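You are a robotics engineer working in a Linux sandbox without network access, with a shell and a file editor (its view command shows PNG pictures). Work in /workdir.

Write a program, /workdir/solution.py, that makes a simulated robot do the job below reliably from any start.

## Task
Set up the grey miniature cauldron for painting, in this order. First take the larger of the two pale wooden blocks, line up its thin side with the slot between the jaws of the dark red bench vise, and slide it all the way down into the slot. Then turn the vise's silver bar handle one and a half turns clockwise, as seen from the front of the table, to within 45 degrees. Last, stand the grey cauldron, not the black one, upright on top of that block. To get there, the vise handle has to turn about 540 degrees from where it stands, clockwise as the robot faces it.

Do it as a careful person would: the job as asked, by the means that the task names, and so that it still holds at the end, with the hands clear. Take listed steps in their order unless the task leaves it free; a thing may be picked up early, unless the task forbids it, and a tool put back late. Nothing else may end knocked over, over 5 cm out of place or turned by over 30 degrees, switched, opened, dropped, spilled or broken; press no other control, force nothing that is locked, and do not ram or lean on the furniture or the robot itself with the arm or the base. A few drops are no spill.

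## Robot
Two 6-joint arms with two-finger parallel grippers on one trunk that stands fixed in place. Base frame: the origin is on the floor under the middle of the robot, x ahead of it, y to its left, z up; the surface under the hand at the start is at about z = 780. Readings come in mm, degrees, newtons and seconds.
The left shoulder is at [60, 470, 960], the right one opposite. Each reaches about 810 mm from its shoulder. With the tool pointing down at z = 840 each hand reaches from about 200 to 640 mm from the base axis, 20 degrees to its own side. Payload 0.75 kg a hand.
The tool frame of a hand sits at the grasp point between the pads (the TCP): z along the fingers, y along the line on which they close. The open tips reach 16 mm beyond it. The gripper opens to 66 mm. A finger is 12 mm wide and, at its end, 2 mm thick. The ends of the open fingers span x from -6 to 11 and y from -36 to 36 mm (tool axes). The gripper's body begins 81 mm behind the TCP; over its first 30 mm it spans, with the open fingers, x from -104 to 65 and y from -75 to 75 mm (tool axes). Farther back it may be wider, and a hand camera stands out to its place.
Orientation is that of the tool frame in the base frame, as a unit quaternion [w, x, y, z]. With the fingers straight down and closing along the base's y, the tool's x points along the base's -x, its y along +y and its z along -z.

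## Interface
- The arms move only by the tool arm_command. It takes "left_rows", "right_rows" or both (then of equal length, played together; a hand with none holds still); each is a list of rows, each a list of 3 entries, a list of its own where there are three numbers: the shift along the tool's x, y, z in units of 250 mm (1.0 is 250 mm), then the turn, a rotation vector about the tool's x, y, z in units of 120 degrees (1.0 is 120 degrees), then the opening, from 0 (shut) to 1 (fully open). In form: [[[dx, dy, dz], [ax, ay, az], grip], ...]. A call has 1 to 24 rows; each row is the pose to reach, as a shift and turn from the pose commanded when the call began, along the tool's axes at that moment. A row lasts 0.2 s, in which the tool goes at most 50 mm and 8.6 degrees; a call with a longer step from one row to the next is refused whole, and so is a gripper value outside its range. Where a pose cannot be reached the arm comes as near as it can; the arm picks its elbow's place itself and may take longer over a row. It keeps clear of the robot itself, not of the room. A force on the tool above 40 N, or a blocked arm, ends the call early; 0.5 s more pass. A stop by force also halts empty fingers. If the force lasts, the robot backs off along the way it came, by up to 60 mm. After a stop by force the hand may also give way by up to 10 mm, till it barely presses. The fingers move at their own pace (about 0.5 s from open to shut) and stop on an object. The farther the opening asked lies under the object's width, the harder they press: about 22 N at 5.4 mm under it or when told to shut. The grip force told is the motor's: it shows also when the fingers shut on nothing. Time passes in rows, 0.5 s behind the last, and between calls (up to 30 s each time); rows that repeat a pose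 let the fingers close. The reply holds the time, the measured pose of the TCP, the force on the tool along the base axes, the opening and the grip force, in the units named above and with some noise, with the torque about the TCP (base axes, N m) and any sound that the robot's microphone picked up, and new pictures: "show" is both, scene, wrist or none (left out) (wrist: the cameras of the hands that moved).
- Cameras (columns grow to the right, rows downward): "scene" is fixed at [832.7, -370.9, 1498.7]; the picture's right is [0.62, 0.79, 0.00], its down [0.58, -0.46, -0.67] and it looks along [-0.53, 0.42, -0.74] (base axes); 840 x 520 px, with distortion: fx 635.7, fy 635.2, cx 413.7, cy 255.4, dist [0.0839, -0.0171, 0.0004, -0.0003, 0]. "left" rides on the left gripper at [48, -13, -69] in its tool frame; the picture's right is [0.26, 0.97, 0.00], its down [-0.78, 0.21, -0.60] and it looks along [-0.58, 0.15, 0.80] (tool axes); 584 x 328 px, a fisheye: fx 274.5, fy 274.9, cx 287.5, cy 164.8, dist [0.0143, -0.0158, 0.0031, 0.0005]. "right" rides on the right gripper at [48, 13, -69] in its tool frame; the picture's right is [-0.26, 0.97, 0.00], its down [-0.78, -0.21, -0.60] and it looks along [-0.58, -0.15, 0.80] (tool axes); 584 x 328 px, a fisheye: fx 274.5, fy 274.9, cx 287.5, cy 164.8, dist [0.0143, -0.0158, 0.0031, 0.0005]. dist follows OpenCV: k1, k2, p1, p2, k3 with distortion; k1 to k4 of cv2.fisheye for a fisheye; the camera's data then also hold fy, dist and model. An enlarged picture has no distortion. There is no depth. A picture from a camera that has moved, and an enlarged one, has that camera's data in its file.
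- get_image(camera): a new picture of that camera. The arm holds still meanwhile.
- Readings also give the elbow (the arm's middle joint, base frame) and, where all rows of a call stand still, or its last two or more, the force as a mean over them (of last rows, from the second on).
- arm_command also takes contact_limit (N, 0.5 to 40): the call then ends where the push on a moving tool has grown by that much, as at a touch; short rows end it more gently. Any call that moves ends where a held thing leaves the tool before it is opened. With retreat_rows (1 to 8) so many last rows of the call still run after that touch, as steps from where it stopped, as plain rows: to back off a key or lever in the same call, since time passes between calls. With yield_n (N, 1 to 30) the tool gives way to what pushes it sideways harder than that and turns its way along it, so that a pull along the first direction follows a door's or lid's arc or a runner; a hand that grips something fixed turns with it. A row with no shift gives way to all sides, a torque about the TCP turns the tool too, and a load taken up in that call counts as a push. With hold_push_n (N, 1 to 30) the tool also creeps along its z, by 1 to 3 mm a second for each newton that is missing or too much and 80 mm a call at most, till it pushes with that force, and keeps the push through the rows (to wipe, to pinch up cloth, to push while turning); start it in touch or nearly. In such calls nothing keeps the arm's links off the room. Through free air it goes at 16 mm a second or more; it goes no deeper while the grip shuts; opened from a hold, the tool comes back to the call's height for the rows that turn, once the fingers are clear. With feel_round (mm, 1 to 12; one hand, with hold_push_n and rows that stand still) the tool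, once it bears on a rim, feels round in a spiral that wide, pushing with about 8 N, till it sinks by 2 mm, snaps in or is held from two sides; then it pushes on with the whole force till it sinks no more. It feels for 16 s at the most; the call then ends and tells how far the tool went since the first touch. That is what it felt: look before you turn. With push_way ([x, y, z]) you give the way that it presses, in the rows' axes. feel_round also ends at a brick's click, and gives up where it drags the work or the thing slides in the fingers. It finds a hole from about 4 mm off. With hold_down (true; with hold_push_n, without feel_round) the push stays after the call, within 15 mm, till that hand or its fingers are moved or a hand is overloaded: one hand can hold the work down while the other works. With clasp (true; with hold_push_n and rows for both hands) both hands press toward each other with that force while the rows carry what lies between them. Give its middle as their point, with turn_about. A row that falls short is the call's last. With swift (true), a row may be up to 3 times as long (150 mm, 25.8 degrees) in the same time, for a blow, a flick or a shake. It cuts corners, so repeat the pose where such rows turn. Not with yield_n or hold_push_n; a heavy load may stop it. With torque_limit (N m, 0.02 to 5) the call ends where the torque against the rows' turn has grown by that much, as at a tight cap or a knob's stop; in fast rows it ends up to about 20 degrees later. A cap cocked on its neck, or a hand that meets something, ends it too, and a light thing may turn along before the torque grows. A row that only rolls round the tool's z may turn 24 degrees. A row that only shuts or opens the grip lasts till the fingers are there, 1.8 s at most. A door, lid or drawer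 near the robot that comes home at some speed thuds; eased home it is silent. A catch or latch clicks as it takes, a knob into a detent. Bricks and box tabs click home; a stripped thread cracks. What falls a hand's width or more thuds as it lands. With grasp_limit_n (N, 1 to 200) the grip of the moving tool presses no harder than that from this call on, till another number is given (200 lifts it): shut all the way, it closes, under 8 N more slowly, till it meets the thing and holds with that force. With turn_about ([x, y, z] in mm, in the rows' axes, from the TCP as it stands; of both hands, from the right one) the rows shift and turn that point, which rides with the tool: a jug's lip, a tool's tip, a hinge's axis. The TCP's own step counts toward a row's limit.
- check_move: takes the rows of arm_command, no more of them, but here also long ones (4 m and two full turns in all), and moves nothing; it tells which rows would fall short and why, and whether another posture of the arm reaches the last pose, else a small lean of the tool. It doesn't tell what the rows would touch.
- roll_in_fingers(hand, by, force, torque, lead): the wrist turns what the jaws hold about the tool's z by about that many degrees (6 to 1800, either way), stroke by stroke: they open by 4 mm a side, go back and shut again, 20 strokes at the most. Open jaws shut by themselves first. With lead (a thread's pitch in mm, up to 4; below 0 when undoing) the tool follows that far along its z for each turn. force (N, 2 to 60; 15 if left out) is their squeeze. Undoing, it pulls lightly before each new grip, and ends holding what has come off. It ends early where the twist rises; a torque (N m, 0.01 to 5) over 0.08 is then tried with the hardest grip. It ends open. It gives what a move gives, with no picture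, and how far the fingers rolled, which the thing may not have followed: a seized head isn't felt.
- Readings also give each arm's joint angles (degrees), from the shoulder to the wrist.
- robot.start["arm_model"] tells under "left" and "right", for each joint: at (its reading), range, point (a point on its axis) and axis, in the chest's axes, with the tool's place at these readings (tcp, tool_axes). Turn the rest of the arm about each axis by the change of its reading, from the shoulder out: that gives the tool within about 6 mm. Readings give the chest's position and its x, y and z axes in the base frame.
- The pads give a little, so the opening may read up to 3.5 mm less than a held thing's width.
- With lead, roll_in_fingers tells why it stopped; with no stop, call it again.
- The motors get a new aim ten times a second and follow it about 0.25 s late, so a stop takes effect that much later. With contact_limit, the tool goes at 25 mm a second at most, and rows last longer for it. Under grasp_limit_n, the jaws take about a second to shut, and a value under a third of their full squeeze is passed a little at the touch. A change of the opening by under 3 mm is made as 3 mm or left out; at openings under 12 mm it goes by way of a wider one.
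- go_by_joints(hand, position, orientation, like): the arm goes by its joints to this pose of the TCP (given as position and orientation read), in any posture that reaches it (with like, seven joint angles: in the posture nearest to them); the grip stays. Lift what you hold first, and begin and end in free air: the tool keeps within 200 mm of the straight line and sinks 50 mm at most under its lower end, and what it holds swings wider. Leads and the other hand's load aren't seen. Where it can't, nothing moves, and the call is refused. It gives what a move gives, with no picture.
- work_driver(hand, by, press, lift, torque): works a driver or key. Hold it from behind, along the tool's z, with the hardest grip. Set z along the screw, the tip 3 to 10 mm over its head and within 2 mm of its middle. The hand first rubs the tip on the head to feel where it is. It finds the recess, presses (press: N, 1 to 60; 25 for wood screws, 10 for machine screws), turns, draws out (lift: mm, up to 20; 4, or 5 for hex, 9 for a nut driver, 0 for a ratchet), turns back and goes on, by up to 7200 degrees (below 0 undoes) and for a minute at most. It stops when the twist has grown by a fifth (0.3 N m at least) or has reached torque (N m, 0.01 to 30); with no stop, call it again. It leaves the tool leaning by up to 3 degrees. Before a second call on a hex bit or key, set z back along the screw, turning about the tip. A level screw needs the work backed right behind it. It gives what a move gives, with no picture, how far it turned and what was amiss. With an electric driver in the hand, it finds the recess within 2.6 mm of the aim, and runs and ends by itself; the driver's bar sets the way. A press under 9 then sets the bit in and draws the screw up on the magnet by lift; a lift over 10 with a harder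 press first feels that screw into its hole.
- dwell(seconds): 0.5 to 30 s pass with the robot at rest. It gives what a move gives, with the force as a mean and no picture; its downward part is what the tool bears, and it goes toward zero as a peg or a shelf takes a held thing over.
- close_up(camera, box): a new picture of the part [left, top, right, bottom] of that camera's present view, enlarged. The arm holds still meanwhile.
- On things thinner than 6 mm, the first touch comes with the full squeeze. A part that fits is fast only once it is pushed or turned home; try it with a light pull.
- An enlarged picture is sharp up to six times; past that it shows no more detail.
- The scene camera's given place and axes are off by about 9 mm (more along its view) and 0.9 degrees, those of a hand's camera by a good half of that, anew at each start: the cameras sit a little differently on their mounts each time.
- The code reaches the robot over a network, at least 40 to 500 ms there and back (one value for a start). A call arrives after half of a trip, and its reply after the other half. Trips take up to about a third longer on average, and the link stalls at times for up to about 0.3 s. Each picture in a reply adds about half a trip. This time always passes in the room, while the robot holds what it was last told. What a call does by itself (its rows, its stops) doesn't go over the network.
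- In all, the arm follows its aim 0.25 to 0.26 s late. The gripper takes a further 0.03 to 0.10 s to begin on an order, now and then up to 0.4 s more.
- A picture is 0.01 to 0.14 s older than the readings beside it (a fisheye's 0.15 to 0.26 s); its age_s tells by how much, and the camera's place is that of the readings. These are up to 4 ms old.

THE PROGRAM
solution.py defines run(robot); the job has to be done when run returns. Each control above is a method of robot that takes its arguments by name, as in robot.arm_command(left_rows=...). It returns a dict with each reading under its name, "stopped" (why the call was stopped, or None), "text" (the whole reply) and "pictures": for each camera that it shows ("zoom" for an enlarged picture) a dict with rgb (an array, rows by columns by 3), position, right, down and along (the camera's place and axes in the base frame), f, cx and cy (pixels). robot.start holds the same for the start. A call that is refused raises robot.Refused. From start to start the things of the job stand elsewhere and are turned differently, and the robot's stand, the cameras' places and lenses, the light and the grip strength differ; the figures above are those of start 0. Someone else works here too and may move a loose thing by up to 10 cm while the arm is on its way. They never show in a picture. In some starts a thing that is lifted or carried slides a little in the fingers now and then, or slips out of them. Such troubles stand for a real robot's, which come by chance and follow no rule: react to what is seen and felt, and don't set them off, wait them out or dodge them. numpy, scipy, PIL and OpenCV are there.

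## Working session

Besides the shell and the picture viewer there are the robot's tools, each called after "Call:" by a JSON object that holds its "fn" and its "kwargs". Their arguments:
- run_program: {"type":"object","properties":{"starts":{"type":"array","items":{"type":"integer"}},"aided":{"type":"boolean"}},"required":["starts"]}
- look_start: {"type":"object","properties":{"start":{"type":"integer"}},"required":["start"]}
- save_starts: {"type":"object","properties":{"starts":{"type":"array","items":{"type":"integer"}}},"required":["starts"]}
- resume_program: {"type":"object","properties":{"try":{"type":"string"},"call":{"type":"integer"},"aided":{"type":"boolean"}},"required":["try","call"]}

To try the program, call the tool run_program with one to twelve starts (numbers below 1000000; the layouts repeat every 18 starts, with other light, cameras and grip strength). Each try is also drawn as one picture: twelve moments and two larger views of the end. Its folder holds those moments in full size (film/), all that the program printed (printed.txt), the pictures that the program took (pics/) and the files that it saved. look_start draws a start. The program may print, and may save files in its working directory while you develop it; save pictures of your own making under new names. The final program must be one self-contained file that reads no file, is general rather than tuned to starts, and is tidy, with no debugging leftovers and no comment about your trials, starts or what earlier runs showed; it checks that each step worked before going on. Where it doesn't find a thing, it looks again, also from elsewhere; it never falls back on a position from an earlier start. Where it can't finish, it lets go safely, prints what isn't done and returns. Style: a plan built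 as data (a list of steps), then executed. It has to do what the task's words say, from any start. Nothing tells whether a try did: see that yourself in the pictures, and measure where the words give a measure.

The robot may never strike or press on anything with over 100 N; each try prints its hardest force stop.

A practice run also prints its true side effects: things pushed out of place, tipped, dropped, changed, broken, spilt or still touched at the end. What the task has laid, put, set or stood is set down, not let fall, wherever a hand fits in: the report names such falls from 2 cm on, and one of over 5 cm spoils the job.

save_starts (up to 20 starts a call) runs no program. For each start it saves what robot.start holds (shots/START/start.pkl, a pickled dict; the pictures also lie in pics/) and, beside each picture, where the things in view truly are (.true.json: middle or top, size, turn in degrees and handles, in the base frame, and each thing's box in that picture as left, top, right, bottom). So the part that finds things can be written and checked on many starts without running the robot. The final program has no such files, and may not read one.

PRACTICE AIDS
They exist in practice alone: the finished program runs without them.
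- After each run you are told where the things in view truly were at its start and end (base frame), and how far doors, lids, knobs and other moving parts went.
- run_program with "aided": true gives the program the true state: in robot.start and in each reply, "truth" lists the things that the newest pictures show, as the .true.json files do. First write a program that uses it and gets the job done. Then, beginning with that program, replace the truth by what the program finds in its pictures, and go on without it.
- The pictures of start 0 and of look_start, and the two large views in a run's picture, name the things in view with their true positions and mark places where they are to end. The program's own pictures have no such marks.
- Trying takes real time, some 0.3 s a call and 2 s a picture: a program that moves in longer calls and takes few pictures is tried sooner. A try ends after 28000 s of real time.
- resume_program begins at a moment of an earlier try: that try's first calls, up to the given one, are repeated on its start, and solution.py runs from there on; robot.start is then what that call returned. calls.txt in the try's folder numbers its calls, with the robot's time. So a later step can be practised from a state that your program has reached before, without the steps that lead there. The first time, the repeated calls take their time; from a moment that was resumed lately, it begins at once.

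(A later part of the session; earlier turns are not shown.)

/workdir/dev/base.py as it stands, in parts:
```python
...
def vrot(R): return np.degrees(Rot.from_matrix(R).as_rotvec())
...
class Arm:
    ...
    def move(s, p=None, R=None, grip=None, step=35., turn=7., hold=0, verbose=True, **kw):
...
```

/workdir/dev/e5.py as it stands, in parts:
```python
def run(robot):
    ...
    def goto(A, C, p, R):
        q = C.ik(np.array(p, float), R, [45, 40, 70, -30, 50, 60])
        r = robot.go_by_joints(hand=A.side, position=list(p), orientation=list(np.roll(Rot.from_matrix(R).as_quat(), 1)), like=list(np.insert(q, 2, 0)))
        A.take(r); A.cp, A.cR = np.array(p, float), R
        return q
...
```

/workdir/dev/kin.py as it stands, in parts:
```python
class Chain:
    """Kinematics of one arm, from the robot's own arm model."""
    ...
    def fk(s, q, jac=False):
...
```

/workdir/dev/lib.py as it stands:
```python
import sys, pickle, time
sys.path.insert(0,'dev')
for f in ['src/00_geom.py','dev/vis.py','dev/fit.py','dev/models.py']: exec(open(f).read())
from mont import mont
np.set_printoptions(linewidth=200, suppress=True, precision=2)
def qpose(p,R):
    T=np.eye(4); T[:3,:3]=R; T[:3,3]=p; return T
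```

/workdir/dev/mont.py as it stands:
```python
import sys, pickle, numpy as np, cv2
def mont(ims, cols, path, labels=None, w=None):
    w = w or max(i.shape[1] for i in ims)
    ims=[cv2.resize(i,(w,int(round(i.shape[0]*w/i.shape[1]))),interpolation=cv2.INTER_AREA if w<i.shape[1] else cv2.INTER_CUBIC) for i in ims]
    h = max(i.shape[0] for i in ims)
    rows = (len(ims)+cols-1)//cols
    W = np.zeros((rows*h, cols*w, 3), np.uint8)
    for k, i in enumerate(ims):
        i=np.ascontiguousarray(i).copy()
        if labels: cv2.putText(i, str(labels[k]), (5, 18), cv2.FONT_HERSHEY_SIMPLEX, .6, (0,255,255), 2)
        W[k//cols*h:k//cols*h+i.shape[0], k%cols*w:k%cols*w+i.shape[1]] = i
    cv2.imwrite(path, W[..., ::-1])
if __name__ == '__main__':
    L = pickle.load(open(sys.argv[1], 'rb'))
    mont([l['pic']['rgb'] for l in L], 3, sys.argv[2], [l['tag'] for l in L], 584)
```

View /workdir/pics/a.png

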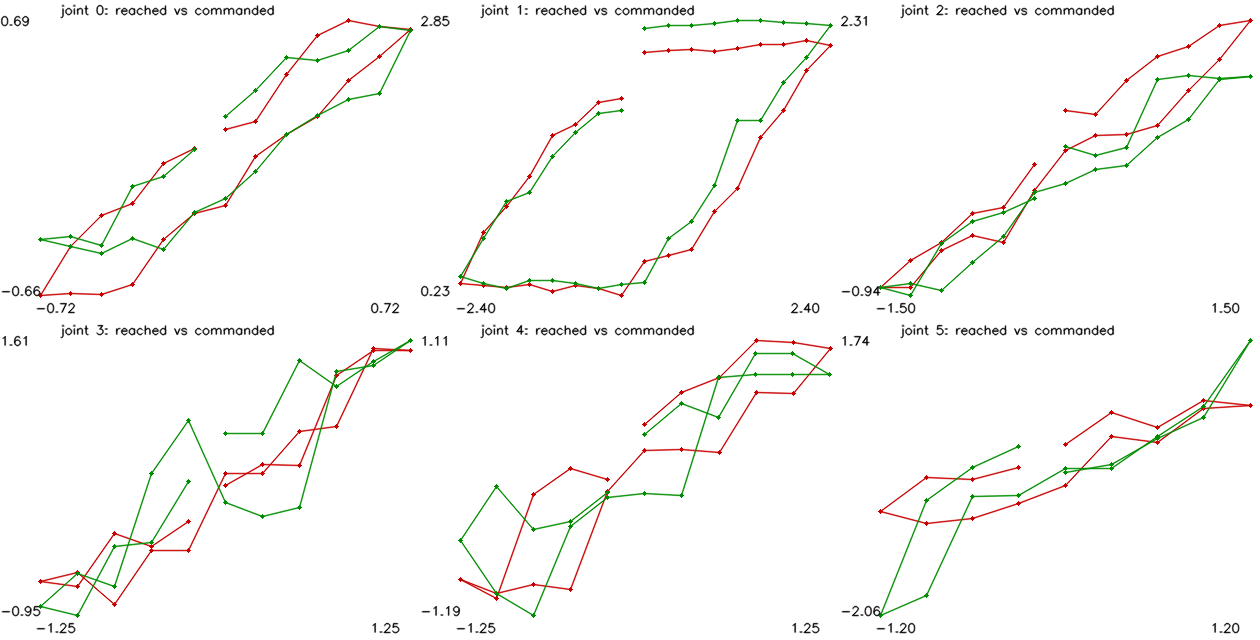

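```bash
cd /workdir; python3 - <<'E'
exec(open('dev/lib.py').read()); exec(open('dev/base.py').read()); exec(open('dev/kin.py').read())
for st,side in ((0,'right'),(2,'left')):
    s=pickle.load(open(f'shots/{st}/start.pkl','rb')); C=Chain(s,side)
    D=pickle.load(open(f'runs/007_start{st}/fr.pkl','rb'))
    print(st)
    for x in D[:24:2]+D[-42:]:
        a,R=C.fk(x[1]+[0,1.2,.5,0,0,0]); b,S=C.fk(x[2]); c,_=C.fk(x[3])
        print(x[0],b-a,vrot(S@R.T),c-b,x[3])
    break
E
```

```text
0
0 [-1.02  0.54  6.36] [ 0.01 -0.29 -0.09] [ 0.28 -0.26  0.26] [ 38.9  44.3  61.6 -27.3  32.2  36.5]
0 [-0.94  0.98  6.16] [ 0.01 -0.29  0.15] [ 0.52 -0.59 -0.48] [ 38.6  44.4  61.6 -27.1  32.   36.1]
0 [-0.94  1.53  6.26] [ 0.33 -0.19 -0.1 ] [ 0.14 -0.63 -0.66] [ 38.4  44.4  61.6 -27.   32.   36.6]
0 [0.36 0.03 5.76] [ 0.47 -0.17 -0.16] [-0.32  0.62  0.62] [ 38.3  44.4  61.5 -26.8  31.9  36.3]
0 [ 1.86 -2.12  5.66] [ 0.33 -0.19 -0.34] [0.02 0.19 0.88] [ 38.3  44.4  61.5 -27.   31.9  36.4]
0 [ 1.48 -1.26  5.86] [ 0.38 -0.18 -0.43] [ 0.06 -0.24 -0.42] [ 38.6  44.5  61.5 -27.1  31.9  36.6]
0 [ 1.11 -1.3   5.36] [ 0.09 -0.17 -0.28] [-0.06 -0.25 -0.24] [ 38.9  44.5  61.5 -27.2  32.1  36.4]
0 [ 1.44 -1.23  5.96] [ 0.21 -0.4  -0.11] [ 0.64 -0.16  0.47] [ 39.1  44.5  61.4 -27.4  31.9  36.6]
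0 [ 1.39 -0.95  5.76] [ 0.32 -0.38 -0.31] [ 0.36 -0.43  0.17] [ 39.4  44.5  61.5 -27.7  31.9  37.1]
0 [0.69 0.25 5.56] [ 0.32 -0.38 -0.31] [-0.38  0.26 -0.81] [ 39.6  44.6  61.5 -27.7  31.9  37.2]
0 [-0.76  2.17  5.16] [ 0.12 -0.42  0.09] [-0.14 -0.09 -0.58] [ 39.5  44.6  61.5 -27.5  31.9  36.8]
0 [0.21 1.5  4.86] [ 0.12 -0.42  0.33] [-0.15 -0.11 -0.12] [ 39.1  44.6  61.5 -27.2  31.7  36.3]
3 [-1.21 -0.41 -1.54] [ 0.09  0.39 -0.22] [ 0.21  0.05 -0.35] [ 38.9  44.9  61.9 -26.8  31.7  36.7]
3 [-1.41 -0.13 -1.64] [-0.09  0.32  0.04] [ 0.11  0.05 -0.45] [ 38.9  44.9  61.9 -26.8  31.7  36.2]
4 [-1.58 -0.79 -1.95] [-0.19  0.48  0.08] [0.31 0.3  0.09] [ 38.9  44.9  61.8 -26.8  31.7  36.2]
4 [-1.85 -1.45 -1.95] [-0.31  0.64 -0.13] [ 0.31  0.3  -0.41] [ 38.9  44.9  61.8 -26.8  31.7  36.2]
4 [-1.32 -1.3  -1.56] [-0.14  0.6  -0.35] [ 0.09  0.06 -0.55] [ 38.9  44.9  61.8 -27.   31.4  36.6]
4 [-0.89 -0.16 -0.67] [ 0.22  0.32 -0.02] [ 0.14  0.09 -0.53] [ 38.9  44.9  61.8 -27.   30.7  36.6]
4 [-1.15 -0.61 -1.18] [-0.05  0.46 -0.18] [-0.09  0.11 -0.68] [ 38.9  44.9  61.8 -26.8  30.7  36.4]
4 [-0.89  0.04 -0.57] [ 0.22  0.32 -0.02] [-0.09  0.11 -0.78] [ 38.9  44.9  61.8 -26.8  30.7  36.4]
4 [-0.62  0.4  -0.16] [0.28 0.15 0.04] [-0.2   0.15 -0.88] [ 38.9  44.9  61.8 -26.8  30.8  36.4]
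4 [-0.45  0.95  0.25] [0.44 0.   0.15] [-0.1   0.25 -0.78] [ 38.9  44.9  61.8 -26.8  30.8  36.4]
4 [-0.98  0.31 -0.64] [-0.    0.37  0.29] [-0.31 -0.06 -0.97] [ 38.9  44.9  61.8 -26.6  31.5  35.9]
4 [-0.31 -0.73 -0.34] [ 0.02  0.23 -0.17] [-0.01  0.43 -0.15] [ 38.9  44.9  61.7 -27.2  31.8  36.7]
4 [-0.03 -0.07  0.26] [ 0.19  0.08 -0.06] [-0.01  0.43 -0.25] [ 38.9  44.9  61.7 -27.2  31.8  36.7]
4 [0.15 0.59 0.66] [ 0.35 -0.07  0.05] [-0.02  0.17 -0.35] [ 38.9  44.9  61.7 -27.2  31.9  36.7]
4 [-0.27 -0.15 -0.25] [-0.01  0.05  0.09] [-0.12  0.1  -0.22] [ 38.9  44.9  61.7 -27.1  32.5  36.4]
4 [0.01 0.51 0.14] [ 0.16 -0.1   0.2 ] [-0.42 -0.15 -0.86] [ 38.9  44.9  61.8 -27.1  32.5  36.3]
4 [ 0.5  -0.23  0.43] [ 0.27 -0.12 -0.21] [-0.35 -0.12 -0.83] [ 38.9  44.9  61.8 -27.6  32.8  37.2]
4 [-0.19 -0.49 -0.26] [-0.09  0.   -0.16] [-0.32 -0.17 -0.88] [ 38.9  44.9  61.8 -27.3  32.8  36.6]
4 [-0.87 -1.35 -0.85] [-0.32  0.25 -0.15] [ 0.02  0.24 -0.41] [ 38.9  44.9  61.7 -27.1  32.9  36.4]
4 [-0.15 -0.51  0.16] [-0.06  0.11 -0.24] [-0.04  0.1  -0.57] [ 38.9  44.9  61.7 -27.3  32.3  36.7]
4 [-0.53 -0.87 -0.34] [-0.17  0.28 -0.2 ] [-0.07 -0.09 -0.65] [ 38.9  44.9  61.7 -27.2  32.3  36.6]
4 [-0.81 -0.83 -0.64] [-0.29  0.28 -0.05] [-0.09 -0.03 -0.61] [ 38.9  44.9  61.7 -27.   32.1  36.2]
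5 [-0.61 -0.93 -0.44] [ 0.08  0.28 -0.32] [-0.17 -0.05 -0.73] [ 38.9  44.9  61.7 -27.1  32.1  36.5]
5 [-0.41 -1.03 -0.24] [-0.12  0.28 -0.45] [-0.12 -0.17 -0.77] [ 38.9  44.9  61.7 -27.3  32.1  36.2]
5 [-0.51 -0.93 -0.24] [ 0.09  0.35 -0.66] [-0.02 -0.27 -0.77] [ 38.9  44.9  61.7 -27.3  32.1  36.2]
5 [-0.41 -0.93 -0.14] [ 0.06  0.34 -0.58] [ 0.18 -0.03 -0.13] [ 38.9  44.9  61.6 -27.3  32.1  35.9]
5 [-0.51  0.17 -0.04] [ 0.12  0.06 -0.03] [ 0.3  -0.24  0.47] [ 38.9  44.8  61.8 -27.3  31.6  35.8]
5 [-0.61  0.17 -0.34] [-0.08 -0.01  0.18] [ 0.4  -0.24  0.77] [ 38.9  44.8  61.8 -27.3  31.6  35.7]
5 [-0.61  0.27 -0.24] [-0.07  0.1   0.11] [ 0.09 -0.18 -0.67] [ 38.9  44.9  61.8 -27.1  31.6  36.1]
5 [-0.61  0.27 -0.14] [-0.25 -0.12  0.33] [ 0.09 -0.18 -0.77] [ 38.9  44.9  61.8 -27.1  31.6  36.1]
5 [-0.51  0.27 -0.04] [-0.03 -0.07  0.08] [-0.01 -0.18 -0.87] [ 38.9  44.9  61.8 -27.1  31.6  36.7]
5 [-0.61  0.27 -0.14] [-0.11 -0.02  0.24] [ 0.16 -0.12  0.41] [ 38.9  44.8  61.8 -27.1  31.6  36.8]
5 [-0.61  0.17 -0.24] [ 0.08  0.18 -0.01] [ 0.16 -0.02  0.51] [ 38.9  44.8  61.8 -27.1  31.6  37.5]
5 [-0.71  0.07 -0.34] [-0.12  0.1   0.2 ] [0.26 0.08 0.61] [ 38.9  44.8  61.8 -27.1  31.6  37.5]
5 [-0.61  0.07 -0.34] [ 0.23  0.2  -0.07] [0.16 0.08 0.61] [ 38.9  44.8  61.8 -27.1  31.6  37.6]
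5 [-0.51 -0.23 -0.34] [ 0.1   0.17 -0.04] [ 0.19 -0.11  0.57] [ 38.9  44.8  61.8 -27.3  31.7  37.3]
5 [-0.31 -0.43 -0.54] [ 0.24  0.28 -0.41] [-0.12 -0.17  0.57] [ 38.9  44.8  61.8 -27.3  31.8  37.3]
5 [-0.11 -0.73 -0.24] [-0.06  0.07 -0.2 ] [-0.08 -0.09  0.43] [ 38.9  44.8  61.8 -27.5  31.8  36.9]
9 [-0.21 -0.63 -0.34] [-0.1   0.06 -0.1 ] [ 0.02 -0.19  0.53] [ 38.9  44.8  61.8 -27.5  31.8  36.9]
9 [-0.31 -0.53 -0.44] [-0.1   0.06 -0.1 ] [ 0.12 -0.29  0.63] [ 38.9  44.8  61.8 -27.5  31.8  36.9]
9 [-0.41 -0.43 -0.44] [-0.1   0.06 -0.1 ] [ 0.22 -0.39  0.63] [ 38.9  44.8  61.8 -27.5  31.8  36.9]
9 [-0.51 -0.33 -0.54] [-0.1   0.06 -0.1 ] [ 0.02 -0.74 -0.01] [ 38.9  44.8  61.9 -27.5  31.8  36.9]
```

```bash
cd /workdir; cat > src/00_geom.py <<'E'
import copy
import itertools
import math

import cv2
import numpy as np
from scipy.spatial import ConvexHull
from scipy.spatial.transform import Rotation


# ---------------------------------------------------------------- poses (4 x 4; mm and degrees)

def pose(place=(0, 0, 0), turn=(0, 0, 0)):
    T = np.eye(4)
    T[:3, :3] = cv2.Rodrigues(np.radians(np.asarray(turn, float)))[0]
    T[:3, 3] = place
    return T


def frame(place, axes):
    T = pose(place)
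    T[:3, :3] = Rotation.from_matrix(np.array(axes, float).T).as_matrix()
    return T


def inv(T):
    U = np.eye(4)
    U[:3, :3] = T[:3, :3].T
    U[:3, 3] = -T[:3, :3].T @ T[:3, 3]
    return U


def apply(T, points):
    return np.asarray(points, float) @ T[:3, :3].T + T[:3, 3]


def turn_of(T):
    return np.degrees(Rotation.from_matrix(T[:3, :3]).as_rotvec())


def yaw_of(T):
    return math.degrees(math.atan2(T[1, 0] - T[0, 1], T[0, 0] + T[1, 1]))


def tilt_of(T):
    return math.degrees(math.acos(np.clip(T[2, 2], -1, 1)))


def change(A, B):
    """The shift and turn that lead from pose A to pose B, in the axes of A."""
    D = inv(A) @ B
    return np.r_[D[:3, 3], turn_of(D)]


def nudged(T, by):
    """T shifted, and turned about its own origin, in the outer axes."""
    U = pose(turn=by[3:]) @ T
    U[:3, 3] = T[:3, 3] + by[:3]
    return U


def blend(A, B, share):
    by = change(A, B) * share
    return A @ pose(by[:3], by[3:])


def raised(T, height):
    return pose((0, 0, height)) @ T


def aimed(place, lean=0.0, heading=0.0):
    """Tool pose: fingers down, leaned forward by `lean`, then swung to `heading` about the vertical."""
    return pose(place, (0, 0, heading)) @ pose(turn=(0, 180 - lean, 0))


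def wrap(angle, period=360.0):
    return (angle + period / 2) % period - period / 2


def unit(v):
    return v / np.maximum(np.linalg.norm(v, axis=-1, keepdims=True), 1e-9)


def grid(*spans):
    return np.array(list(itertools.product(*spans)), float)


def sigmoid(x):
    return 1 / (1 + np.exp(-np.clip(x, -30, 30)))


E
cat > src/10_shapes.py <<'E'
# ---------------------------------------------------------------- shapes of the things

BALL = unit(np.array([d for d in grid(*[(-1, 0, 1)] * 3) if d.any()]))


class Part:
    """A convex body of one material: the hull of `points`, grown by `rounding`."""

    def __init__(self, points, material, rounding=0.0, creases=(), rough=False):
        self.points = np.asarray(points, float)
        self.material, self.rounding, self.creases, self.rough = material, rounding, creases, rough
        grown = (self.points[:, None] + rounding * BALL).reshape(-1, 3) if rounding else self.points
        self.planes = np.unique(ConvexHull(grown).equations.round(4), axis=0)
        self.middle = self.points.mean(0)
        self.radius = np.linalg.norm(self.points - self.middle, axis=1).max() + rounding

    def moved(self, T):
        part = copy.copy(self)
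        part.points, part.middle, part.planes = apply(T, self.points), apply(T, self.middle), self.planes @ inv(T)
        return part

    def distance(self, points):
        return (points @ self.planes[:, :3].T + self.planes[:, 3]).max(-1)

    def entry(self, rays):
        """How far from the origin each ray enters the body; infinite where it misses."""
        found = np.full(len(rays), np.inf)
        near = self.middle @ self.middle - (rays @ self.middle) ** 2 < self.radius ** 2
        slope = rays[near] @ self.planes[:, :3].T
        at = -self.planes[:, 3] / np.where(np.abs(slope) < 1e-9, 1e-9, slope)
        first = np.where(slope < 0, at, -np.inf).max(1)
        last = np.where(slope >= 0, at, np.inf).min(1)
        found[near] = np.where((first < last) & (first > 0), first, np.inf)
        return found

    def edges(self, spacing):
        """Outline and creases as seen from the origin: rows of point, tangent, outward normal, is-a-crease."""
        ahead = unit(self.middle)
        side = unit(np.cross(ahead, np.eye(3)[np.argmin(np.abs(ahead))]))
        depth = self.points @ ahead
        if self.rough or depth.min() < 1:
            return np.zeros((0, 10))
        flat = self.points @ np.column_stack([side, np.cross(ahead, side)]) / depth[:, None]
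        ring = cv2.convexHull((flat * 1000).astype(np.float32), returnPoints=False).ravel()
        pairs = list(zip(ring, np.roll(ring, -1)))
        known = {frozenset(pair) for pair in pairs}
        pairs = np.array(pairs + [pair for pair in self.creases if frozenset(pair) not in known])
        a, b = self.points[pairs[:, 0]], self.points[pairs[:, 1]]
        ends = np.cumsum(np.linalg.norm(unit(a) - unit(b), axis=1))
        at = np.arange(spacing / 2, ends[-1], spacing)
        k = np.searchsorted(ends, at)
        share = 1 - (ends[k] - at) / np.diff(ends, prepend=0)[k]
        normal = unit(np.cross(b, a))[k]
        points = a[k] + (b - a)[k] * share[:, None] + self.rounding * normal
        return np.column_stack([points, unit(b - a)[k], normal, k >= len(ring)])


def moved(parts, T):
    return [part.moved(T) for part in parts]


def box(x, y, z, material, rounding=0.0, **more):
    return Part(grid(*[(min(s) + rounding, max(s) - rounding) for s in (x, y, z)]), material, rounding, **more)


def lathe(profile, material, axis=2, middle=(0, 0, 0), rounding=0.0, sides=12):
    """A round body from pairs of radius and height along the given axis."""
    a = np.linspace(0, 2 * np.pi, sides, endpoint=False)
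    rings = [np.column_stack([r * np.cos(a), r * np.sin(a), np.full(sides, h)]) for r, h in profile]
    return Part(np.roll(np.vstack(rings), axis + 1, axis=1) + middle, material, rounding)


def gripper(gap):
    """The two fingers at this opening and the gripper's body, in the tool frame."""
    wedge = np.array([(-1.8, -.1, 15.6), (8.2, -.1, 15.6), (-1.8, 1.2, 15.6), (8.2, 1.2, 15.6),
                      (-20.4, 5, -37.7), (18, 4.5, -37.7), (-18, 20, -37.7), (19.6, 22.6, -37.7)])
    knuckle = np.vstack([grid((-28, 31), (6, 31), (-60, -48)), grid((-19, 19), (4, 22), (-35,))])
    fingers = [Part((points + (0, gap / 2, 0)) * (1, side, 1), 'black', rough=points is knuckle)
               for side in (-1, 1) for points in (wedge, knuckle)]
    return fingers + [box((-104, 65), (-75, 75), (-111, -81), 'black', rough=True)]


FINGERTIP = np.array([3.2, 0, 15.6])

# The vise's frame lies on the table under the middle of the slot; x points from the handle to the fixed jaw.
SLOT_WIDTH, SLOT_FLOOR, JAW_TOP = 32.2, 30.0, 61.6
HUB = np.array([-123.0, 0, 44.0])
JAW_TRAVEL = 3.0 / 360
ARCH = [(11.9 * math.cos(a), 44 + 11.9 * math.sin(a)) for a in np.radians(np.linspace(20, 160, 9))]
VISE = [box((-45.7, 48.5), (-49.6, 49.6), (0, 7.6), 'red', 1.9),
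        box((13.3, 44.1), (-31.5, 31.5), (4, 33), 'red', 2),
        box((18.7, 43.2), (-31, 31), (28, 61), 'red', 1.2),
        box((16.1, 18.7), (-31.8, 31.8), (33.7, JAW_TOP), 'steel'),
        box((-75.7, 20), (-23.7, 23.7), (8, SLOT_FLOOR), 'red', 2),
        Part([(x, y, z) for x in (-74.8, -62.1) for y, z in ARCH + [(-17.6, 29), (17.6, 29)]], 'red', 1),
        lathe([(5.2, -114), (5.2, -28)], 'steel', 0, HUB * (0, 0, 1)),
        lathe([(7.9, -130.9), (7.9, -113.2)], 'steel', 0, HUB * (0, 0, 1), sides=16),
        *[box((-58.8, 15), (side * 23.2, side * 25.8), (24.6, 30), 'steel') for side in (-1, 1)],
        *[lathe([(4.7, 7), (4.7, 11.3)], 'steel', 2, at) for at in grid((-34.1, 36.8), (-39, 39), (0,))]]
JAW = [box((-34.3, -18.7), (-31.3, 31.3), (30, 60.8), 'red', 1.5),
       box((-39.1, -19.2), (-32.1, 32.1), (20, 34), 'red', 2),
       box((-18.7, -16.1), (-31.8, 31.8), (33.7, JAW_TOP), 'steel')]
HANDLE = [lathe([(3, -30.5), (3, 30.5)], 'steel', 1),
          *[lathe([(5.1, side * 30.3), (5.1, side * 37.7)], 'black', 1) for side in (-1, 1)]]

# The block's thin side is along its x. The cauldron's lugs are along its y and one foot is on its x.
BLOCK_HALF = np.array([12.5, 20, 20])
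BLOCK = [box(*zip(-BLOCK_HALF, BLOCK_HALF), 'wood',
             creases=[(i, i | bit) for i in range(8) for bit in (1, 2, 4) if not i & bit])]
POT_HALF, RIM_HEIGHT, RIM_WIDTH = 24.0, 22.4, 53.0
POT = [lathe([(13.4, -18.1), (20.8, -15), (23.1, -12), (26.1, -8), (28, -4), (29, 0), (29.2, 4), (28.4, 8),
              (26.8, 12), (24.2, 16)], 'grey', sides=32),
       lathe([(22.6, 14), (22.6, 21)], 'grey', sides=24),
       lathe([(24.9, RIM_HEIGHT)], 'grey', rounding=1.6, sides=32),
       lathe([(19.6, POT_HALF), (19.6, POT_HALF + .2)], 'hollow', sides=32),
       *[box((-2.5, 2.5), (side * 21, side * 30.8), (14.1, 21.2), 'grey', 1.2) for side in (-1, 1)],
       *[lathe([(1.8, -POT_HALF), (3.8, -15)], 'grey', 2, apply(pose(turn=(0, 0, a)), (15.6, 0, 0)))
         for a in (0, 120, 240)]]
SHAPES = {'vise': VISE, 'jaw': JAW, 'handle': HANDLE, 'block': BLOCK, 'cauldron': POT}


E
cat > src/20_vision.py <<'E'
# ---------------------------------------------------------------- matching shapes to pictures

class View:
    """One picture. `mount` is its camera's given pose on `carrier`, the hand that bears it."""

    def __init__(self, picture, carrier, carrier_pose):
        self.data, self.carrier, self.focal = picture, carrier, picture['f']
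        self.rgb = picture['rgb'].astype(np.float32)
        self.soft = cv2.GaussianBlur(self.rgb, (0, 0), self.focal / 275)
        self.mount = inv(carrier_pose) @ frame(picture['position'], [picture[k] for k in ('right', 'down', 'along')])
        self.fisheye = picture.get('model') == 'fisheye'

    def pixels(self, points):
        k = self.data.get('dist', np.zeros(4))
        if self.fisheye:
            off = np.maximum(np.hypot(points[..., 0], points[..., 1]), 1e-9)
            angle = np.arctan2(off, points[..., 2])
            xy = points[..., :2] * (angle * np.polyval([*k[::-1], 1], angle ** 2) / off)[..., None]
        else:
            xy = points[..., :2] / np.maximum(points[..., 2:], 1e-3)
            xy = xy * np.polyval([k[1], k[0], 1], np.minimum((xy * xy).sum(-1, keepdims=True), 2))
        return xy * [self.focal, self.data.get('fy', self.focal)] + [self.data['cx'], self.data['cy']]

    def colours(self, pixels, soft=False):
        return cv2.remap(self.soft if soft else self.rgb, pixels.astype(np.float32), None, cv2.INTER_LINEAR,
                         borderMode=cv2.BORDER_REPLICATE)

    def shows(self, pixels, margin=4):
        height, width = self.rgb.shape[:2]
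        u, v = np.abs(pixels[..., 0] - width / 2), np.abs(pixels[..., 1] - height / 2)
        inside = (u < width / 2 - margin) & (v < height / 2 - margin)
        return inside & (np.hypot(u, v) < .49 * width) if self.fisheye else inside


def looks_like(material, colours):
    """How well pixel colours suit a material, from 0 to 1."""
    r, g, b = np.moveaxis(colours, -1, 0)
    red = sigmoid(((r - g) / (r + g + 12) - .22) / .035)
    warmth = (r - b) / (r + b + 12)
    if material == 'red':
        return red
    if material == 'black':
        return sigmoid((80 - np.maximum(r, b)) / 10) * (1 - .7 * red)
    if material == 'grey':
        return .25 + .75 * sigmoid((.2 - warmth) / .03)
    if material == 'wood':
        return sigmoid((warmth - .06) / .03) * sigmoid((r - 65) / 8) * (1 - .7 * red)
    return 1 - .7 * red


class Outline:
    """The edges that a shape at pose T (in the camera's frame) would show, with `others` standing around it."""

    def __init__(self, view, parts, T, others=(), spacing=4.0, most=None):
        self.view = view
        parts = moved(parts, T)
        each = [part.edges(spacing / view.focal) for part in parts]
        edges = np.column_stack([np.vstack(each), np.repeat(np.arange(len(each)), [len(e) for e in each])])
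        whole = len(edges)
        edges = edges[view.shows(view.pixels(edges[:, :3]))]
        points, normals, crease, owner = edges[:, :3], edges[:, 6:9], edges[:, 9] > 0, edges[:, 10]
        far = np.linalg.norm(points, axis=1)
        aside = normals * np.maximum(far * 1.5 / view.focal, .4)[:, None]
        rays = unit(np.vstack([points - aside, points + aside, points]))
        everything = parts + list(others)
        hits = np.array([part.entry(rays) for part in everything]).reshape(len(everything), 3, len(points))
        depth = hits.min(0)
        first = np.where(np.isinf(depth), -1, hits.argmin(0))
        inner, outer = np.array([part.material for part in everything] + [''])[first[:2]]
        free = (depth[2] > far - .6) | ((first[2] == owner) & ~crease)
        bordering = (first[0] == owner) & (inner != outer) & ((depth[1] > far - 2) | (first[1] < len(parts)))
        keep = np.flatnonzero(free & (crease | bordering))
        self.share = len(keep) / max(whole, 1)
        if most and len(keep) > most:
            keep = keep[np.linspace(0, len(keep) - 1, most).astype(int)]
        self.points, self.inner, self.outer = points[keep], inner[keep], outer[keep]
        self.pixels = view.pixels(self.points)
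        self.along = unit(view.pixels(self.points + .05 * edges[keep, 3:6]) - self.pixels)
        self.across = self.along[:, ::-1] * (1, -1)
        outward = view.pixels(self.points + .05 * normals[keep]) - self.pixels
        self.across *= np.sign((outward * self.across).sum(1))[:, None]

    def __len__(self):
        return len(self.points)

    def evidence(self, inside, outside, near_inside, near_outside):
        """From 0 to 1: a sharp change of colour, with the right materials on its two sides."""
        contrast = ((near_inside - near_outside) ** 2).sum(-1) / ((near_inside + near_outside).sum(-1) / 760 + .05)
        score = contrast / (contrast + 16 ** 2)
        for a, b in set(zip(self.inner, self.outer)):
            k = (self.inner == a) & (self.outer == b)
            score[k] *= looks_like(a, inside[k])
            if b:
                score[k] *= looks_like(b, outside[k])
            elif a in ('red', 'black'):
                score[k] *= 1 - .85 * looks_like(a, outside[k])
        return score

    def sweep(self, shifts):
        """How well the outline fits at each of these shifts (camera axes)."""
        at = self.view.pixels(self.points[:, None] + shifts)
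        step = self.across[:, None] * self.view.focal / 110
        inside, outside = self.view.colours(at - step, True), self.view.colours(at + step, True)
        return (self.evidence(inside, outside, inside, outside) * self.view.shows(at)).mean(0)

    def crossings(self, reach):
        """The picture's edges up to `reach` pixels across the outline: their offsets and their evidence."""
        steps = np.arange(-reach - 3.5, reach + 3.51, .5)
        at = self.pixels[:, None] + steps[:, None] * self.across[:, None]
        c = sum(self.view.colours(at + k * self.along[:, None]) for k in (-1.5, 0, 1.5)) / 3
        slope = np.linalg.norm(c[:, 4:-8] - c[:, 8:-4], axis=-1)
        before, here, after = slope[:, :-2], slope[:, 1:-1], slope[:, 2:]
        offsets = steps[7:-7] + np.clip((before - after) / np.minimum(before - 2 * here + after, -1e-6), -1, 1) / 4
        score = self.evidence(c[:, 2:-12], c[:, 12:-2], c[:, 5:-9], c[:, 9:-5])
        return offsets, score * (here >= before) * (here > after) * self.view.shows(at[:, 7:-7], 2)


FEWEST_EDGES = 15


def refine(view, parts, prior, cov, T, others, reaches):
    """Pull pose T onto the picture's edges, under a Gaussian prior. Returns the quality, pose and covariance."""
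    weight = np.linalg.inv(cov)
    for reach in reaches:
        outline = Outline(view, parts, T, others, 4 * max(1, view.focal / 600))
        if len(outline) < FEWEST_EDGES:
            return 0.0, T, cov
        scale = view.focal / np.median(np.linalg.norm(outline.points, axis=1))
        reach = max(3, reach * scale)
        offsets, score = outline.crossings(reach)
        tried = [apply(T @ pose(d[:3], d[3:]) @ inv(T), outline.points) for d in np.eye(6) * .01]
        slopes = ((view.pixels(np.array(tried)) - outline.pixels) * outline.across).sum(-1).T / .01
        by, away = np.zeros(6), change(prior, T)
        for width in np.geomspace(reach / 2, max(.9, reach / 4), 8):
            gain = score / (1 + ((offsets - (slopes @ by)[:, None]) / width) ** 2) ** 2
            wanted = offsets[np.arange(len(outline)), gain.argmax(1)]
            pull = slopes.T * gain.max(1) / (2 * max(width, .4 * scale)) ** 2
            certainty = pull @ slopes + weight
            by = np.linalg.solve(certainty, pull @ wanted - weight @ away)
        T = T @ pose(by[:3], by[3:])
    return gain.max(1).mean(), T, np.linalg.inv(certainty)


def locate(view, parts, prior, cov, others):
    """Match a shape that is about at `prior`: try shifts across the line of sight, then refine the best."""
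    outline = Outline(view, parts, prior, others, most=100)
    if len(outline) < FEWEST_EDGES:
        return None
    middle = outline.points.mean(0)
    lever = np.radians(np.cross(np.eye(3), apply(inv(prior), middle))).T
    flat = np.linalg.svd(middle[None])[2][1:]
    effect = flat @ prior[:3, :3] @ np.hstack([np.eye(3), lever])
    spread = effect @ cov @ effect.T + .3 * np.eye(2)
    step = np.linalg.norm(middle) / 180
    count = min(25, int(3.5 * math.sqrt(np.linalg.eigvalsh(spread)[-1]) / step))
    shifts = grid(*[np.arange(-count, count + 1) * step] * 2)
    oddness = (shifts @ np.linalg.inv(spread) * shifts).sum(1)
    scores = outline.sweep(shifts @ flat) * (1 - .012 * oddness)
    fits = []
    for _ in range(2):
        best = shifts[scores.argmax()]
        by = cov @ effect.T @ np.linalg.solve(spread, best)
        fits.append(refine(view, parts, prior, cov, prior @ pose(by[:3], by[3:]), others, (5, 3, 2, 1.2)))
        rest = np.where(np.linalg.norm(shifts - best, axis=1) > 3, scores, 0)
        if rest.max() < .7 * scores.max():
            break
        scores = rest
    return max(fits, key=lambda fit: fit[0])


E
python3 -c "
import pickle
P=pickle.load(open('dev/P.pkl','rb')); print({k:round(float(v),1) for k,v in P.items()})"
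```

```text
{'bx0': -45.7, 'bx1': 48.5, 'by': 49.6, 'bz': 7.6, 'br': 1.9, 'gap': 32.2, 'W': 31.8, 'zt': 61.6, 'zb': 33.7, 'th': 2.6, 'fx1': 43.2, 'pxb': 44.1, 'fy': 31.0, 'fz': 61.0, 'fr': 1.2, 'mx': 18.2, 'my': 31.3, 'mz': 60.8, 'mr': 0.3, 'beamx': -75.7, 'beamy': 23.7, 'beamz0': 8.0, 'rx': -58.8, 'ry': 25.8, 'ry0': 23.2, 'rz': 29.4, 'rzb': 24.6, 'nx0': -75.8, 'nx1': -61.1, 'nr': 12.9, 'ny': 17.6, 'sx': 34.1, 'sx2': 36.8, 'sy': 39.0, 'sz': 11.3, 'sr': 4.7, 'skx0': -39.1, 'skx1': -19.2, 'sky': 32.1, 'skz': 20.0, 'px0': 13.3, 'py': 31.5, 'cap': 37.7, 'cap0': 30.3, 'capr': 5.1, 'barr': 3.0, 'hub0': -130.9, 'hub1': -113.2, 'hubr': 7.9, 'scr': 5.2, 'r7': 13.4, 'r9': 20.8, 'r12': 23.1, 'r16': 26.1, 'r20': 28.0, 'r24': 29.0, 'r28': 29.2, 'r32': 27.3, 'r36': 26.8, 'r40': 24.2, 'z0': 5.9, 'neck': 22.6, 'rim': 24.9, 'rimz': 46.4, 'rimr': 1.6, 'mouth': 19.6, 'mouthz': 47.0, 'lug': 30.8, 'lugx': 2.5, 'lugz0': 38.1, 'lugz1': 45.2, 'foot': 15.6, 'f0': 1.8, 'f1': 3.8}
```

```bash
cd /workdir; cat > src/30_arm.py <<'E'
# ---------------------------------------------------------------- the arms

class Chain:
    """Kinematics of one arm, from the robot's own arm model."""

    def __init__(self, start, side):
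        model = start['arm_model'][side]
        chest = frame(start['chest position'], start['chest axes'])
        self.used = [i for i, (low, high) in enumerate(model['range']) if high > low]
        self.rest, self.ranges, points, axes = (np.array(model[k], float)[self.used]
                                                for k in ('at', 'range', 'point', 'axis'))
        self.points, self.axes = apply(chest, points), unit(axes) @ chest[:3, :3].T
        self.tip = chest @ frame(model['tcp'], model['tool_axes'])
        self.hand = 1 if side == 'right' else -1

    def links(self, joints):
        T, links = np.eye(4), []
        for axis, point, angle in zip(self.axes, self.points, joints - self.rest):
            step = pose(turn=axis * angle)
            step[:3, 3] = point - step[:3, :3] @ point
            T = T @ step
            links.append(T)
        return np.array(links)

    def tool(self, joints):
        return self.links(joints)[-1] @ self.tip

    def solve(self, T, joints):
        """The joint angles near `joints` that put the tool at T, or None."""
        weights = np.array([1, 1, 1, 4, 4, 4.0])
        for _ in range(40):
            links = self.links(joints)
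            now = links[-1] @ self.tip
            error = np.r_[T[:3, 3] - now[:3, 3], turn_of(T @ inv(now))] * weights
            if np.abs(error).max() < .02:
                return joints
            axes = np.einsum('kij,kj->ki', links[:, :3, :3], self.axes)
            points = np.einsum('kij,kj->ki', links[:, :3, :3], self.points) + links[:, :3, 3]
            slopes = np.hstack([np.radians(np.cross(axes, now[:3, 3] - points)), axes]) * weights
            step = np.linalg.solve(slopes @ slopes.T + 1e-3 * np.eye(6), slopes @ error)
            joints = joints + step * min(1, 25 / np.abs(step).max())
        return None

    def posture(self, T):
        """The joint angles for T with the elbow up and the wrist bent downward, or None."""
        way = apply(T, (0, 0, -200)) - self.points[1]
        waist = self.hand * math.degrees(math.atan2(way[1], way[0]))
        joints = self.solve(T, np.array([waist, 25, 85, 0, 60, wrap(waist - self.hand * (yaw_of(T @ inv(aimed((0, 0, 0))))))]))
        if joints is None:
            return None
        if joints[4] < 0:
            joints = joints * (1, 1, 1, 1, -1, 1) + (0, 0, 0, 180, 0, 180)
        joints = self.solve(T, wrap(joints))
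        return joints if self.allows(joints) else None

    def allows(self, joints):
        return (joints is not None and joints[2] > 30
                and np.all(joints > self.ranges[:, 0] + 4) and np.all(joints < self.ranges[:, 1] - 4))

    def strain(self, joints):
        """Zero for a comfortable posture; it grows as the elbow or the wrist straightens or a joint nears its end."""
        ends = np.minimum(joints - self.ranges[:, 0], self.ranges[:, 1] - joints).min()
        return sum(max(0, lack) ** 2 for lack in ((62 - joints[2]) / 12, (32 - joints[4]) / 10, (35 - ends) / 20))


class Hand:
    """One arm. Each joint rests short of its aim by a sag and by friction; both are learned and made up for."""
    WIDEST = 66.0
    SAG = (.05, 1.55, .55, 0, .1, 0)
    FRICTION = (.12, 1.35, .15, .15, .2, .1)
    SLACK = np.array([.04, .05, .07, .2, .2, .3])

    def __init__(self, robot, side):
        self.robot, self.side, self.chain = robot, side, Chain(robot.start, side)
        self.opening, self.way = 1.0, np.ones(6)
        self.trail = np.column_stack([self.SAG, self.FRICTION])
        self.doubt = np.array([np.diag([.3, .1]) ** 2] * 6)
        self.note(robot.start)
        self.aim, self.seen_at = self.read, self.joints

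    def note(self, reply):
        w, x, y, z = reply[self.side + '_orientation']
        self.read = frame(reply[self.side + '_position'], Rotation.from_quat([x, y, z, w]).as_matrix().T)
        told = np.array(reply[self.side + '_joint angles'], float)[self.chain.used]
        solved = self.chain.solve(self.read, told)
        self.joints = told if solved is None or np.abs(solved - told).max() > 3 else solved
        self.gap = reply[self.side + '_finger_gap']

    def jump(self, joints):
        """Go to a posture through free air by the robot's own joint move, which also makes the aim known."""
        T = self.chain.tool(joints)
        like = np.zeros(7)
        like[self.chain.used] = joints
        self.way = np.where(joints < self.joints, -1.0, 1.0)
        reply = self.robot.go_by_joints(hand=self.side, position=T[:3, 3].tolist(), like=like.tolist(),
                                        orientation=np.roll(Rotation.from_matrix(T[:3, :3]).as_quat(), 1).tolist())
        self.note(reply)
        self.aim = self.read if reply['stopped'] else T
        return not reply['stopped']

    def follow(self, postures, free=True):
        """Run through joint postures, one a row. Returns False if the arm was stopped."""
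        aims, last, way = [], self.joints, self.way
        for joints in postures:
            moving = np.abs(joints - last) > self.SLACK
            before, way = way, np.where(moving, np.sign(joints - last), way)
            lead = way * self.trail[:, 1] - self.trail[:, 0]
            if not aims and way[1] != before[1]:
                aims.append(self.chain.tool(last + lead))
            aims.append(self.chain.tool(joints + lead))
            last = np.where(moving, joints, last)
        self.way = way
        done = self.command(aims + aims[-1:])
        if done and free:
            self.learn(self.joints - (postures[-1] + lead))
        return done

    def learn(self, lags):
        for j, lag in enumerate(lags):
            seen = np.array([1, -self.way[j]])
            doubt = self.doubt[j] + np.diag([.12, .02]) ** 2
            gain = doubt @ seen / (seen @ doubt @ seen + .1 ** 2)
            self.trail[j] += gain * np.clip(lag - seen @ self.trail[j], -1.5, 1.5)
            self.doubt[j] = doubt - np.outer(gain, seen @ doubt)
        self.trail[:, 1] = np.clip(self.trail[:, 1], 0, np.array(self.FRICTION) + .5)

    def command(self, aims, **limits):
        rows = []
        for A, B in zip([self.aim] + aims, aims):
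            by = change(A, B)
            count = int(max(np.linalg.norm(by[:3]) / 48, np.linalg.norm(by[3:]) / 8.2)) + 1
            rows += [blend(A, B, (k + 1) / count) for k in range(count)]
        while rows:
            batch, rows = rows[:24], rows[24:]
            steps = [change(self.aim, T) for T in batch]
            limits[self.side + '_rows'] = [[(s[:3] / 250).tolist(), (s[3:] / 120).tolist(), self.opening] for s in steps]
            reply = self.robot.arm_command(**limits)
            self.note(reply)
            self.aim = batch[-1]
            if reply['stopped']:
                self.aim = self.read
                self.doubt[:, 0, 0] += .3 ** 2
                return False
        return True

    def open_to(self, gap, **limits):
        self.opening = float(np.clip(gap / self.WIDEST, 0, 1))
        return self.command([self.aim] * 2, **limits)


E
cat > src/40_world.py <<'E'
# ---------------------------------------------------------------- what is known of the hands and the things

TABLE = 780.0
GOOD_MATCH = {'vise': .3, 'jaw': .3, 'handle': .25, 'block': .3, 'cauldron': .35, 'left': .3, 'right': .3}
LYING = (12, 12, 1, .5, .5, 10)


class World:
    """A Gaussian belief about the errors of the joints and cameras and about the poses of the things."""
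    MISMATCH = np.diag([.3, .3, .3, .25, .25, .25]) ** 2
    PLAY = np.array([.15, .2, .25, .6, .45, .6])

    def __init__(self, hands):
        self.hands, self.places = hands, {}
        names = list(hands) + [side + ' camera' for side in hands] + list(SHAPES)
        self.slots = {name: slice(6 * i, 6 * i + 6) for i, name in enumerate(names)}
        self.state, self.cov = np.zeros(6 * len(names)), np.zeros((6 * len(names),) * 2)
        for side in hands:
            self.loosen(side, (.8, .8, 1, 2.5, 2.5, 3))
            self.loosen(side + ' camera', (3.5, 3.5, 4.5, .35, .35, .35))

    def copy(self):
        twin = copy.copy(self)
        twin.places, twin.state, twin.cov = dict(self.places), self.state.copy(), self.cov.copy()
        return twin

    def loosen(self, name, spread):
        self.cov[self.slots[name], self.slots[name]] += np.diag(spread) ** 2

    def put(self, name, T, parent, spread):
        """Take the thing to be at T in the frame of `parent`, give or take `spread`."""
        slot = self.slots[name]
        self.places[name] = parent, T
        self.state[slot] = self.cov[slot] = self.cov[:, slot] = 0
        self.loosen(name, spread)

    def pose(self, name, state=None):
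        state = self.state if state is None else state
        if name == 'base':
            return np.eye(4)
        if name in self.hands:
            return self.hands[name].chain.tool(self.hands[name].joints + state[self.slots[name]])
        parent, T = self.places[name]
        return self.pose(parent, state) @ nudged(T, state[self.slots[name]])

    def within(self, name, other):
        return inv(self.pose(other)) @ self.pose(name)

    def camera(self, view, state):
        return self.pose(view.carrier, state) @ nudged(view.mount, state[self.slots[view.carrier + ' camera']])

    def shape(self, name):
        return gripper(self.hands[name].gap) if name in self.hands else SHAPES[name]

    def parts(self, names, origin):
        return [part for name in names for part in moved(self.shape(name), inv(origin) @ self.pose(name))]

    def drift(self):
        """The gears have play, so the joints' errors change a little with each move."""
        for side, hand in self.hands.items():
            travel = np.abs(hand.joints - hand.seen_at)
            self.loosen(side, self.PLAY * np.clip(travel / 8 + travel.max() / 40, .12, 1))
            hand.seen_at = hand.joints

    def measure(self, view, name, along_with=()):
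        """Match a thing in a picture and, if it fits, learn from it. Returns the quality; None if out of sight."""
        def seen(state):
            return inv(self.camera(view, state)) @ self.pose(name, state)

        prior = seen(self.state)
        slopes = np.column_stack([change(prior, seen(self.state + d)) for d in np.eye(len(self.state)) * .01]) / .01
        cov = slopes @ self.cov @ slopes.T + self.MISMATCH
        names = [name, *along_with]
        others = self.parts([n for n in [*self.hands, *self.places] if n not in names], self.camera(view, self.state))
        fit = locate(view, self.parts(names, self.pose(name)), prior, cov, others)
        if fit is None:
            return None
        quality, T, remaining = fit
        if quality >= GOOD_MATCH[name]:
            gain, by = self.cov @ slopes.T @ np.linalg.inv(cov), np.zeros(len(self.state))
            for _ in range(3):
                by = gain @ (change(seen(self.state + by), T) + slopes @ by)
            self.state, self.cov = self.state + by, self.cov - gain @ (cov - remaining) @ gain.T
        return quality

    def candidates(self, view, parts, stances, parent, cells, count):
        """The best poses (in the frame of `parent`) of a shape in any of `stances`, in squares around `cells`."""
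        ground = inv(self.camera(view, self.state)) @ self.pose(parent)
        span = np.arange(-CELL / 2, CELL / 2, 2.5)
        shifts, found = grid(span, span, (0,)), []
        for cell in cells:
            at = view.pixels(apply(ground, cell + shifts + stances[0][:3, 3] * (0, 0, 1)))[None]
            if (looks_like(parts[0].material, view.colours(at, True)) * view.shows(at)).max() < .6:
                continue
            for stance in stances:
                outline = Outline(view, parts, ground @ pose(cell) @ stance, most=56)
                if len(outline) >= FEWEST_EDGES:
                    scores = outline.sweep(shifts @ ground[:3, :3].T)
                    found.append((scores.max(), pose(cell + shifts[scores.argmax()]) @ stance))
        best = []
        for _, T in sorted(found, key=lambda f: -f[0]):
            if sum(np.linalg.norm(T[:3, 3] - U[:3, 3]) < 20 for U in best) < 2:
                best.append(T)
        return best[:count]


CELL = 50.0


E
cat > dev/lib2.py <<'E'
import sys, pickle, time, glob
sys.path.insert(0,'dev')
for f in sorted(glob.glob('src/[0-8]*.py')): exec(compile(open(f).read(),f,'exec'))
from mont import mont
np.set_printoptions(linewidth=200, suppress=True, precision=2)
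exec(open('dev/draw.py').read())
E
cat > dev/draw.py <<'E'
COL = {'red': (0, 255, 0), 'steel': (0, 200, 255), 'black': (255, 255, 0), 'grey': (255, 0, 255), 'wood': (0, 0, 255), '': (255, 255, 255)}
def overlay(world, view, scale=1, gain=1.0, names=None):
    im = cv2.resize(np.clip(view.rgb * gain, 0, 255).astype(np.uint8), None, fx=scale, fy=scale, interpolation=cv2.INTER_CUBIC)
    cam = world.camera(view, world.state)
    every = [*world.hands, *world.places]
    for n in names or every:
        o = Outline(view, world.shape(n), inv(cam) @ world.pose(n), world.parts([m for m in every if m != n], cam), 5 / scale)
        for (u, v), c in zip((o.pixels + .5) * scale - .5, o.inner):
            cv2.circle(im, (int(round(u * 16)), int(round(v * 16))), 10, COL.get(c, (255, 255, 255)), -1, cv2.LINE_AA, 4)
    return np.ascontiguousarray(im[::-1, ::-1])
E
cat > dev/t9.py <<'E'
exec(open('dev/lib2.py').read())
class R: pass
for st in range(18):
    r=R(); r.start=pickle.load(open(f'shots/{st}/start.pkl','rb'))
    hands={s:Hand(r,s) for s in ('left','right')}
    w=World(hands); out=[]
    for s,h in hands.items():
        v=View(r.start['pictures'][s],s,h.read); t=time.time()
        q=w.measure(v,s); out.append((round(q,2),w.state[w.slots[s+' camera']].round(1),round(time.time()-t,2)))
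    print(st,*out)
C=hands['right'].chain; CL=hands['left'].chain
for T in [aimed((410,-50,820),50,0),aimed((625,-80,850),50,0),aimed((410,-170,826),45,-30),aimed((410,-170,826),45,40),aimed((410,-170,826),45,100),aimed((410,-170,826),45,-100),aimed((410,-170,826),-30,0),aimed((410,-170,826),0,170)]:
    t=time.time(); print(C.posture(T),CL.posture(np.diag([1,-1,1,1])@T@np.diag([1,-1,1,1])),time.time()-t)
E
python3 dev/t9.py
```

```text
0 (np.float64(0.79), array([-4. , -1.6,  2.7,  0.4,  0.1, -0.4]), 0.15) (np.float64(0.79), array([ 1.3,  0.3, -2.9,  0.1, -0.1, -0.1]), 0.12)
1 (np.float64(0.85), array([ 0. ,  3.6,  1.4, -0.1, -0.1,  0.1]), 0.11) (np.float64(0.82), array([-1.5, -4.7,  3.7,  0. ,  0.2,  0.1]), 0.14)
2 (np.float64(0.74), array([ 1.9, -2.1, -3.7,  0.2, -0. , -0.3]), 0.11) (np.float64(0.75), array([ 0.4,  1.7, -6.6, -0.1, -0.1,  0.1]), 0.13)
3 (np.float64(0.84), array([ 2.4, -1.7,  3.8,  0.1,  0.1, -0.1]), 0.11) (np.float64(0.7), array([ 1.1,  4.8, -5.7, -0. ,  0.1, -0.2]), 0.11)
4 (np.float64(0.86), array([ 1.9,  3. , -1.6, -0.1, -0.1, -0.1]), 0.11) (np.float64(0.59), array([-7.3, -2.8,  3.2,  0.2, -0.1, -0.4]), 0.14)
5 (np.float64(0.78), array([-1. , -1.4,  4.3, -0.1,  0. ,  0.1]), 0.11) (np.float64(0.78), array([-2.7, -1.8,  0.2,  0.1,  0.1, -0. ]), 0.12)
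6 (np.float64(0.75), array([-0.1, -1. ,  4. ,  0.1, -0. , -0.3]), 0.14) (np.float64(0.79), array([-0.3,  1.5,  5.1, -0.2, -0.1,  0.2]), 0.11)
7 (np.float64(0.79), array([-3.4, -0.4,  9.3,  0.1,  0.1, -0.1]), 0.14) (np.float64(0.75), array([-0.7, -4.6, -1. ,  0. ,  0. ,  0.3]), 0.11)
8 (np.float64(0.83), array([ 0.1,  6. , -0.8, -0.1, -0.1,  0.1]), 0.11) (np.float64(0.8), array([ 3.3, -5.4,  1.8, -0. ,  0. ,  0.2]), 0.11)
9 (np.float64(0.58), array([-0.9, -5.8,  0.9,  0.1, -0.1,  0.2]), 0.1) (np.float64(0.78), array([-2.7, -1.5, -1.4,  0. , -0.1,  0.2]), 0.08)
10 (np.float64(0.73), array([-1.8, -2.7,  0.8, -0.1, -0.2,  0.2]), 0.11) (np.float64(0.65), array([-10.2,   2.8,   2.3,  -0.1,  -0.2,  -0. ]), 0.13)
11 (np.float64(0.81), array([-0.8,  1.9, -2.3, -0.2, -0.1,  0. ]), 0.11) (np.float64(0.75), array([-3.5, -3.1, -1.5, -0.1, -0.2,  0.2]), 0.11)
12 (np.float64(0.81), array([ 1.7,  3. ,  2.4, -0.1, -0. , -0. ]), 0.11) (np.float64(0.73), array([ 1.7, -2.4, -5.9, -0.1, -0. ,  0.1]), 0.13)
13 (np.float64(0.8), array([-7.4,  0.8, -0. , -0. , -0.2,  0.2]), 0.13) (np.float64(0.78), array([-7.2,  0.4,  1.8, -0.1, -0.2,  0.1]), 0.13)
14 (np.float64(0.79), array([ 3.3,  0.5, -4.9,  0.1,  0. , -0.2]), 0.11) (np.float64(0.73), array([ 0.5,  5.7,  1.1, -0.4, -0. ,  0.3]), 0.11)
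15 (np.float64(0.78), array([-4.2, -3.4,  6.3, -0.1, -0.3,  0.1]), 0.15) (np.float64(0.77), array([10.1, -0.7, -1. ,  0.1,  0.1, -0.1]), 0.16)
16 (np.float64(0.72), array([-2.4, -5.1, -0.4,  0. ,  0. ,  0. ]), 0.11) (np.float64(0.71), array([ 0.4, -5.6,  1.7,  0.2, -0. ,  0. ]), 0.11)
17 (np.float64(0.78), array([-2.3, -2.5, -0.9,  0.1, -0.3, -0.1]), 0.11) (np.float64(0.7), array([-5.2, -1.7,  1.9,  0.2, -0. , -0.2]), 0.13)
[ 64.86  40.64  91.29 -69.33  47.78 114.53] [ 64.88  40.66  91.24 -69.3   47.82 114.52] 0.005692005157470703
[ 43.42  56.62  52.21 -50.78  42.77  73.25] [ 43.44  56.65  52.16 -50.77  42.81  73.26] 0.003968238830566406
[ 58.42  34.22  99.48 -54.81  59.78 123.22] [ 58.45  34.23  99.46 -54.78  59.83 123.23] 0.0038836002349853516
None None 0.005339145660400391
[  23.25   30.63  106.69   62.32   50.94 -121.88] [  23.28   30.64  106.64   62.32   50.94 -121.81] 0.004484415054321289
[ 49.53  60.44  46.77 -22.71 111.84 148.48] [ 49.56  60.5   46.67 -22.69 111.91 148.52] 0.003949165344238281
[33.69 48.4  64.29 16.14 92.89 30.76] [33.71 48.41 64.27 16.16 92.9  30.81] 0.003641843795776367
[  40.6    31.3    90.86   -0.04   57.79 -129.44] [  40.65   31.34   90.78   -0.04   57.85 -129.36] 0.0038661956787109375
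```

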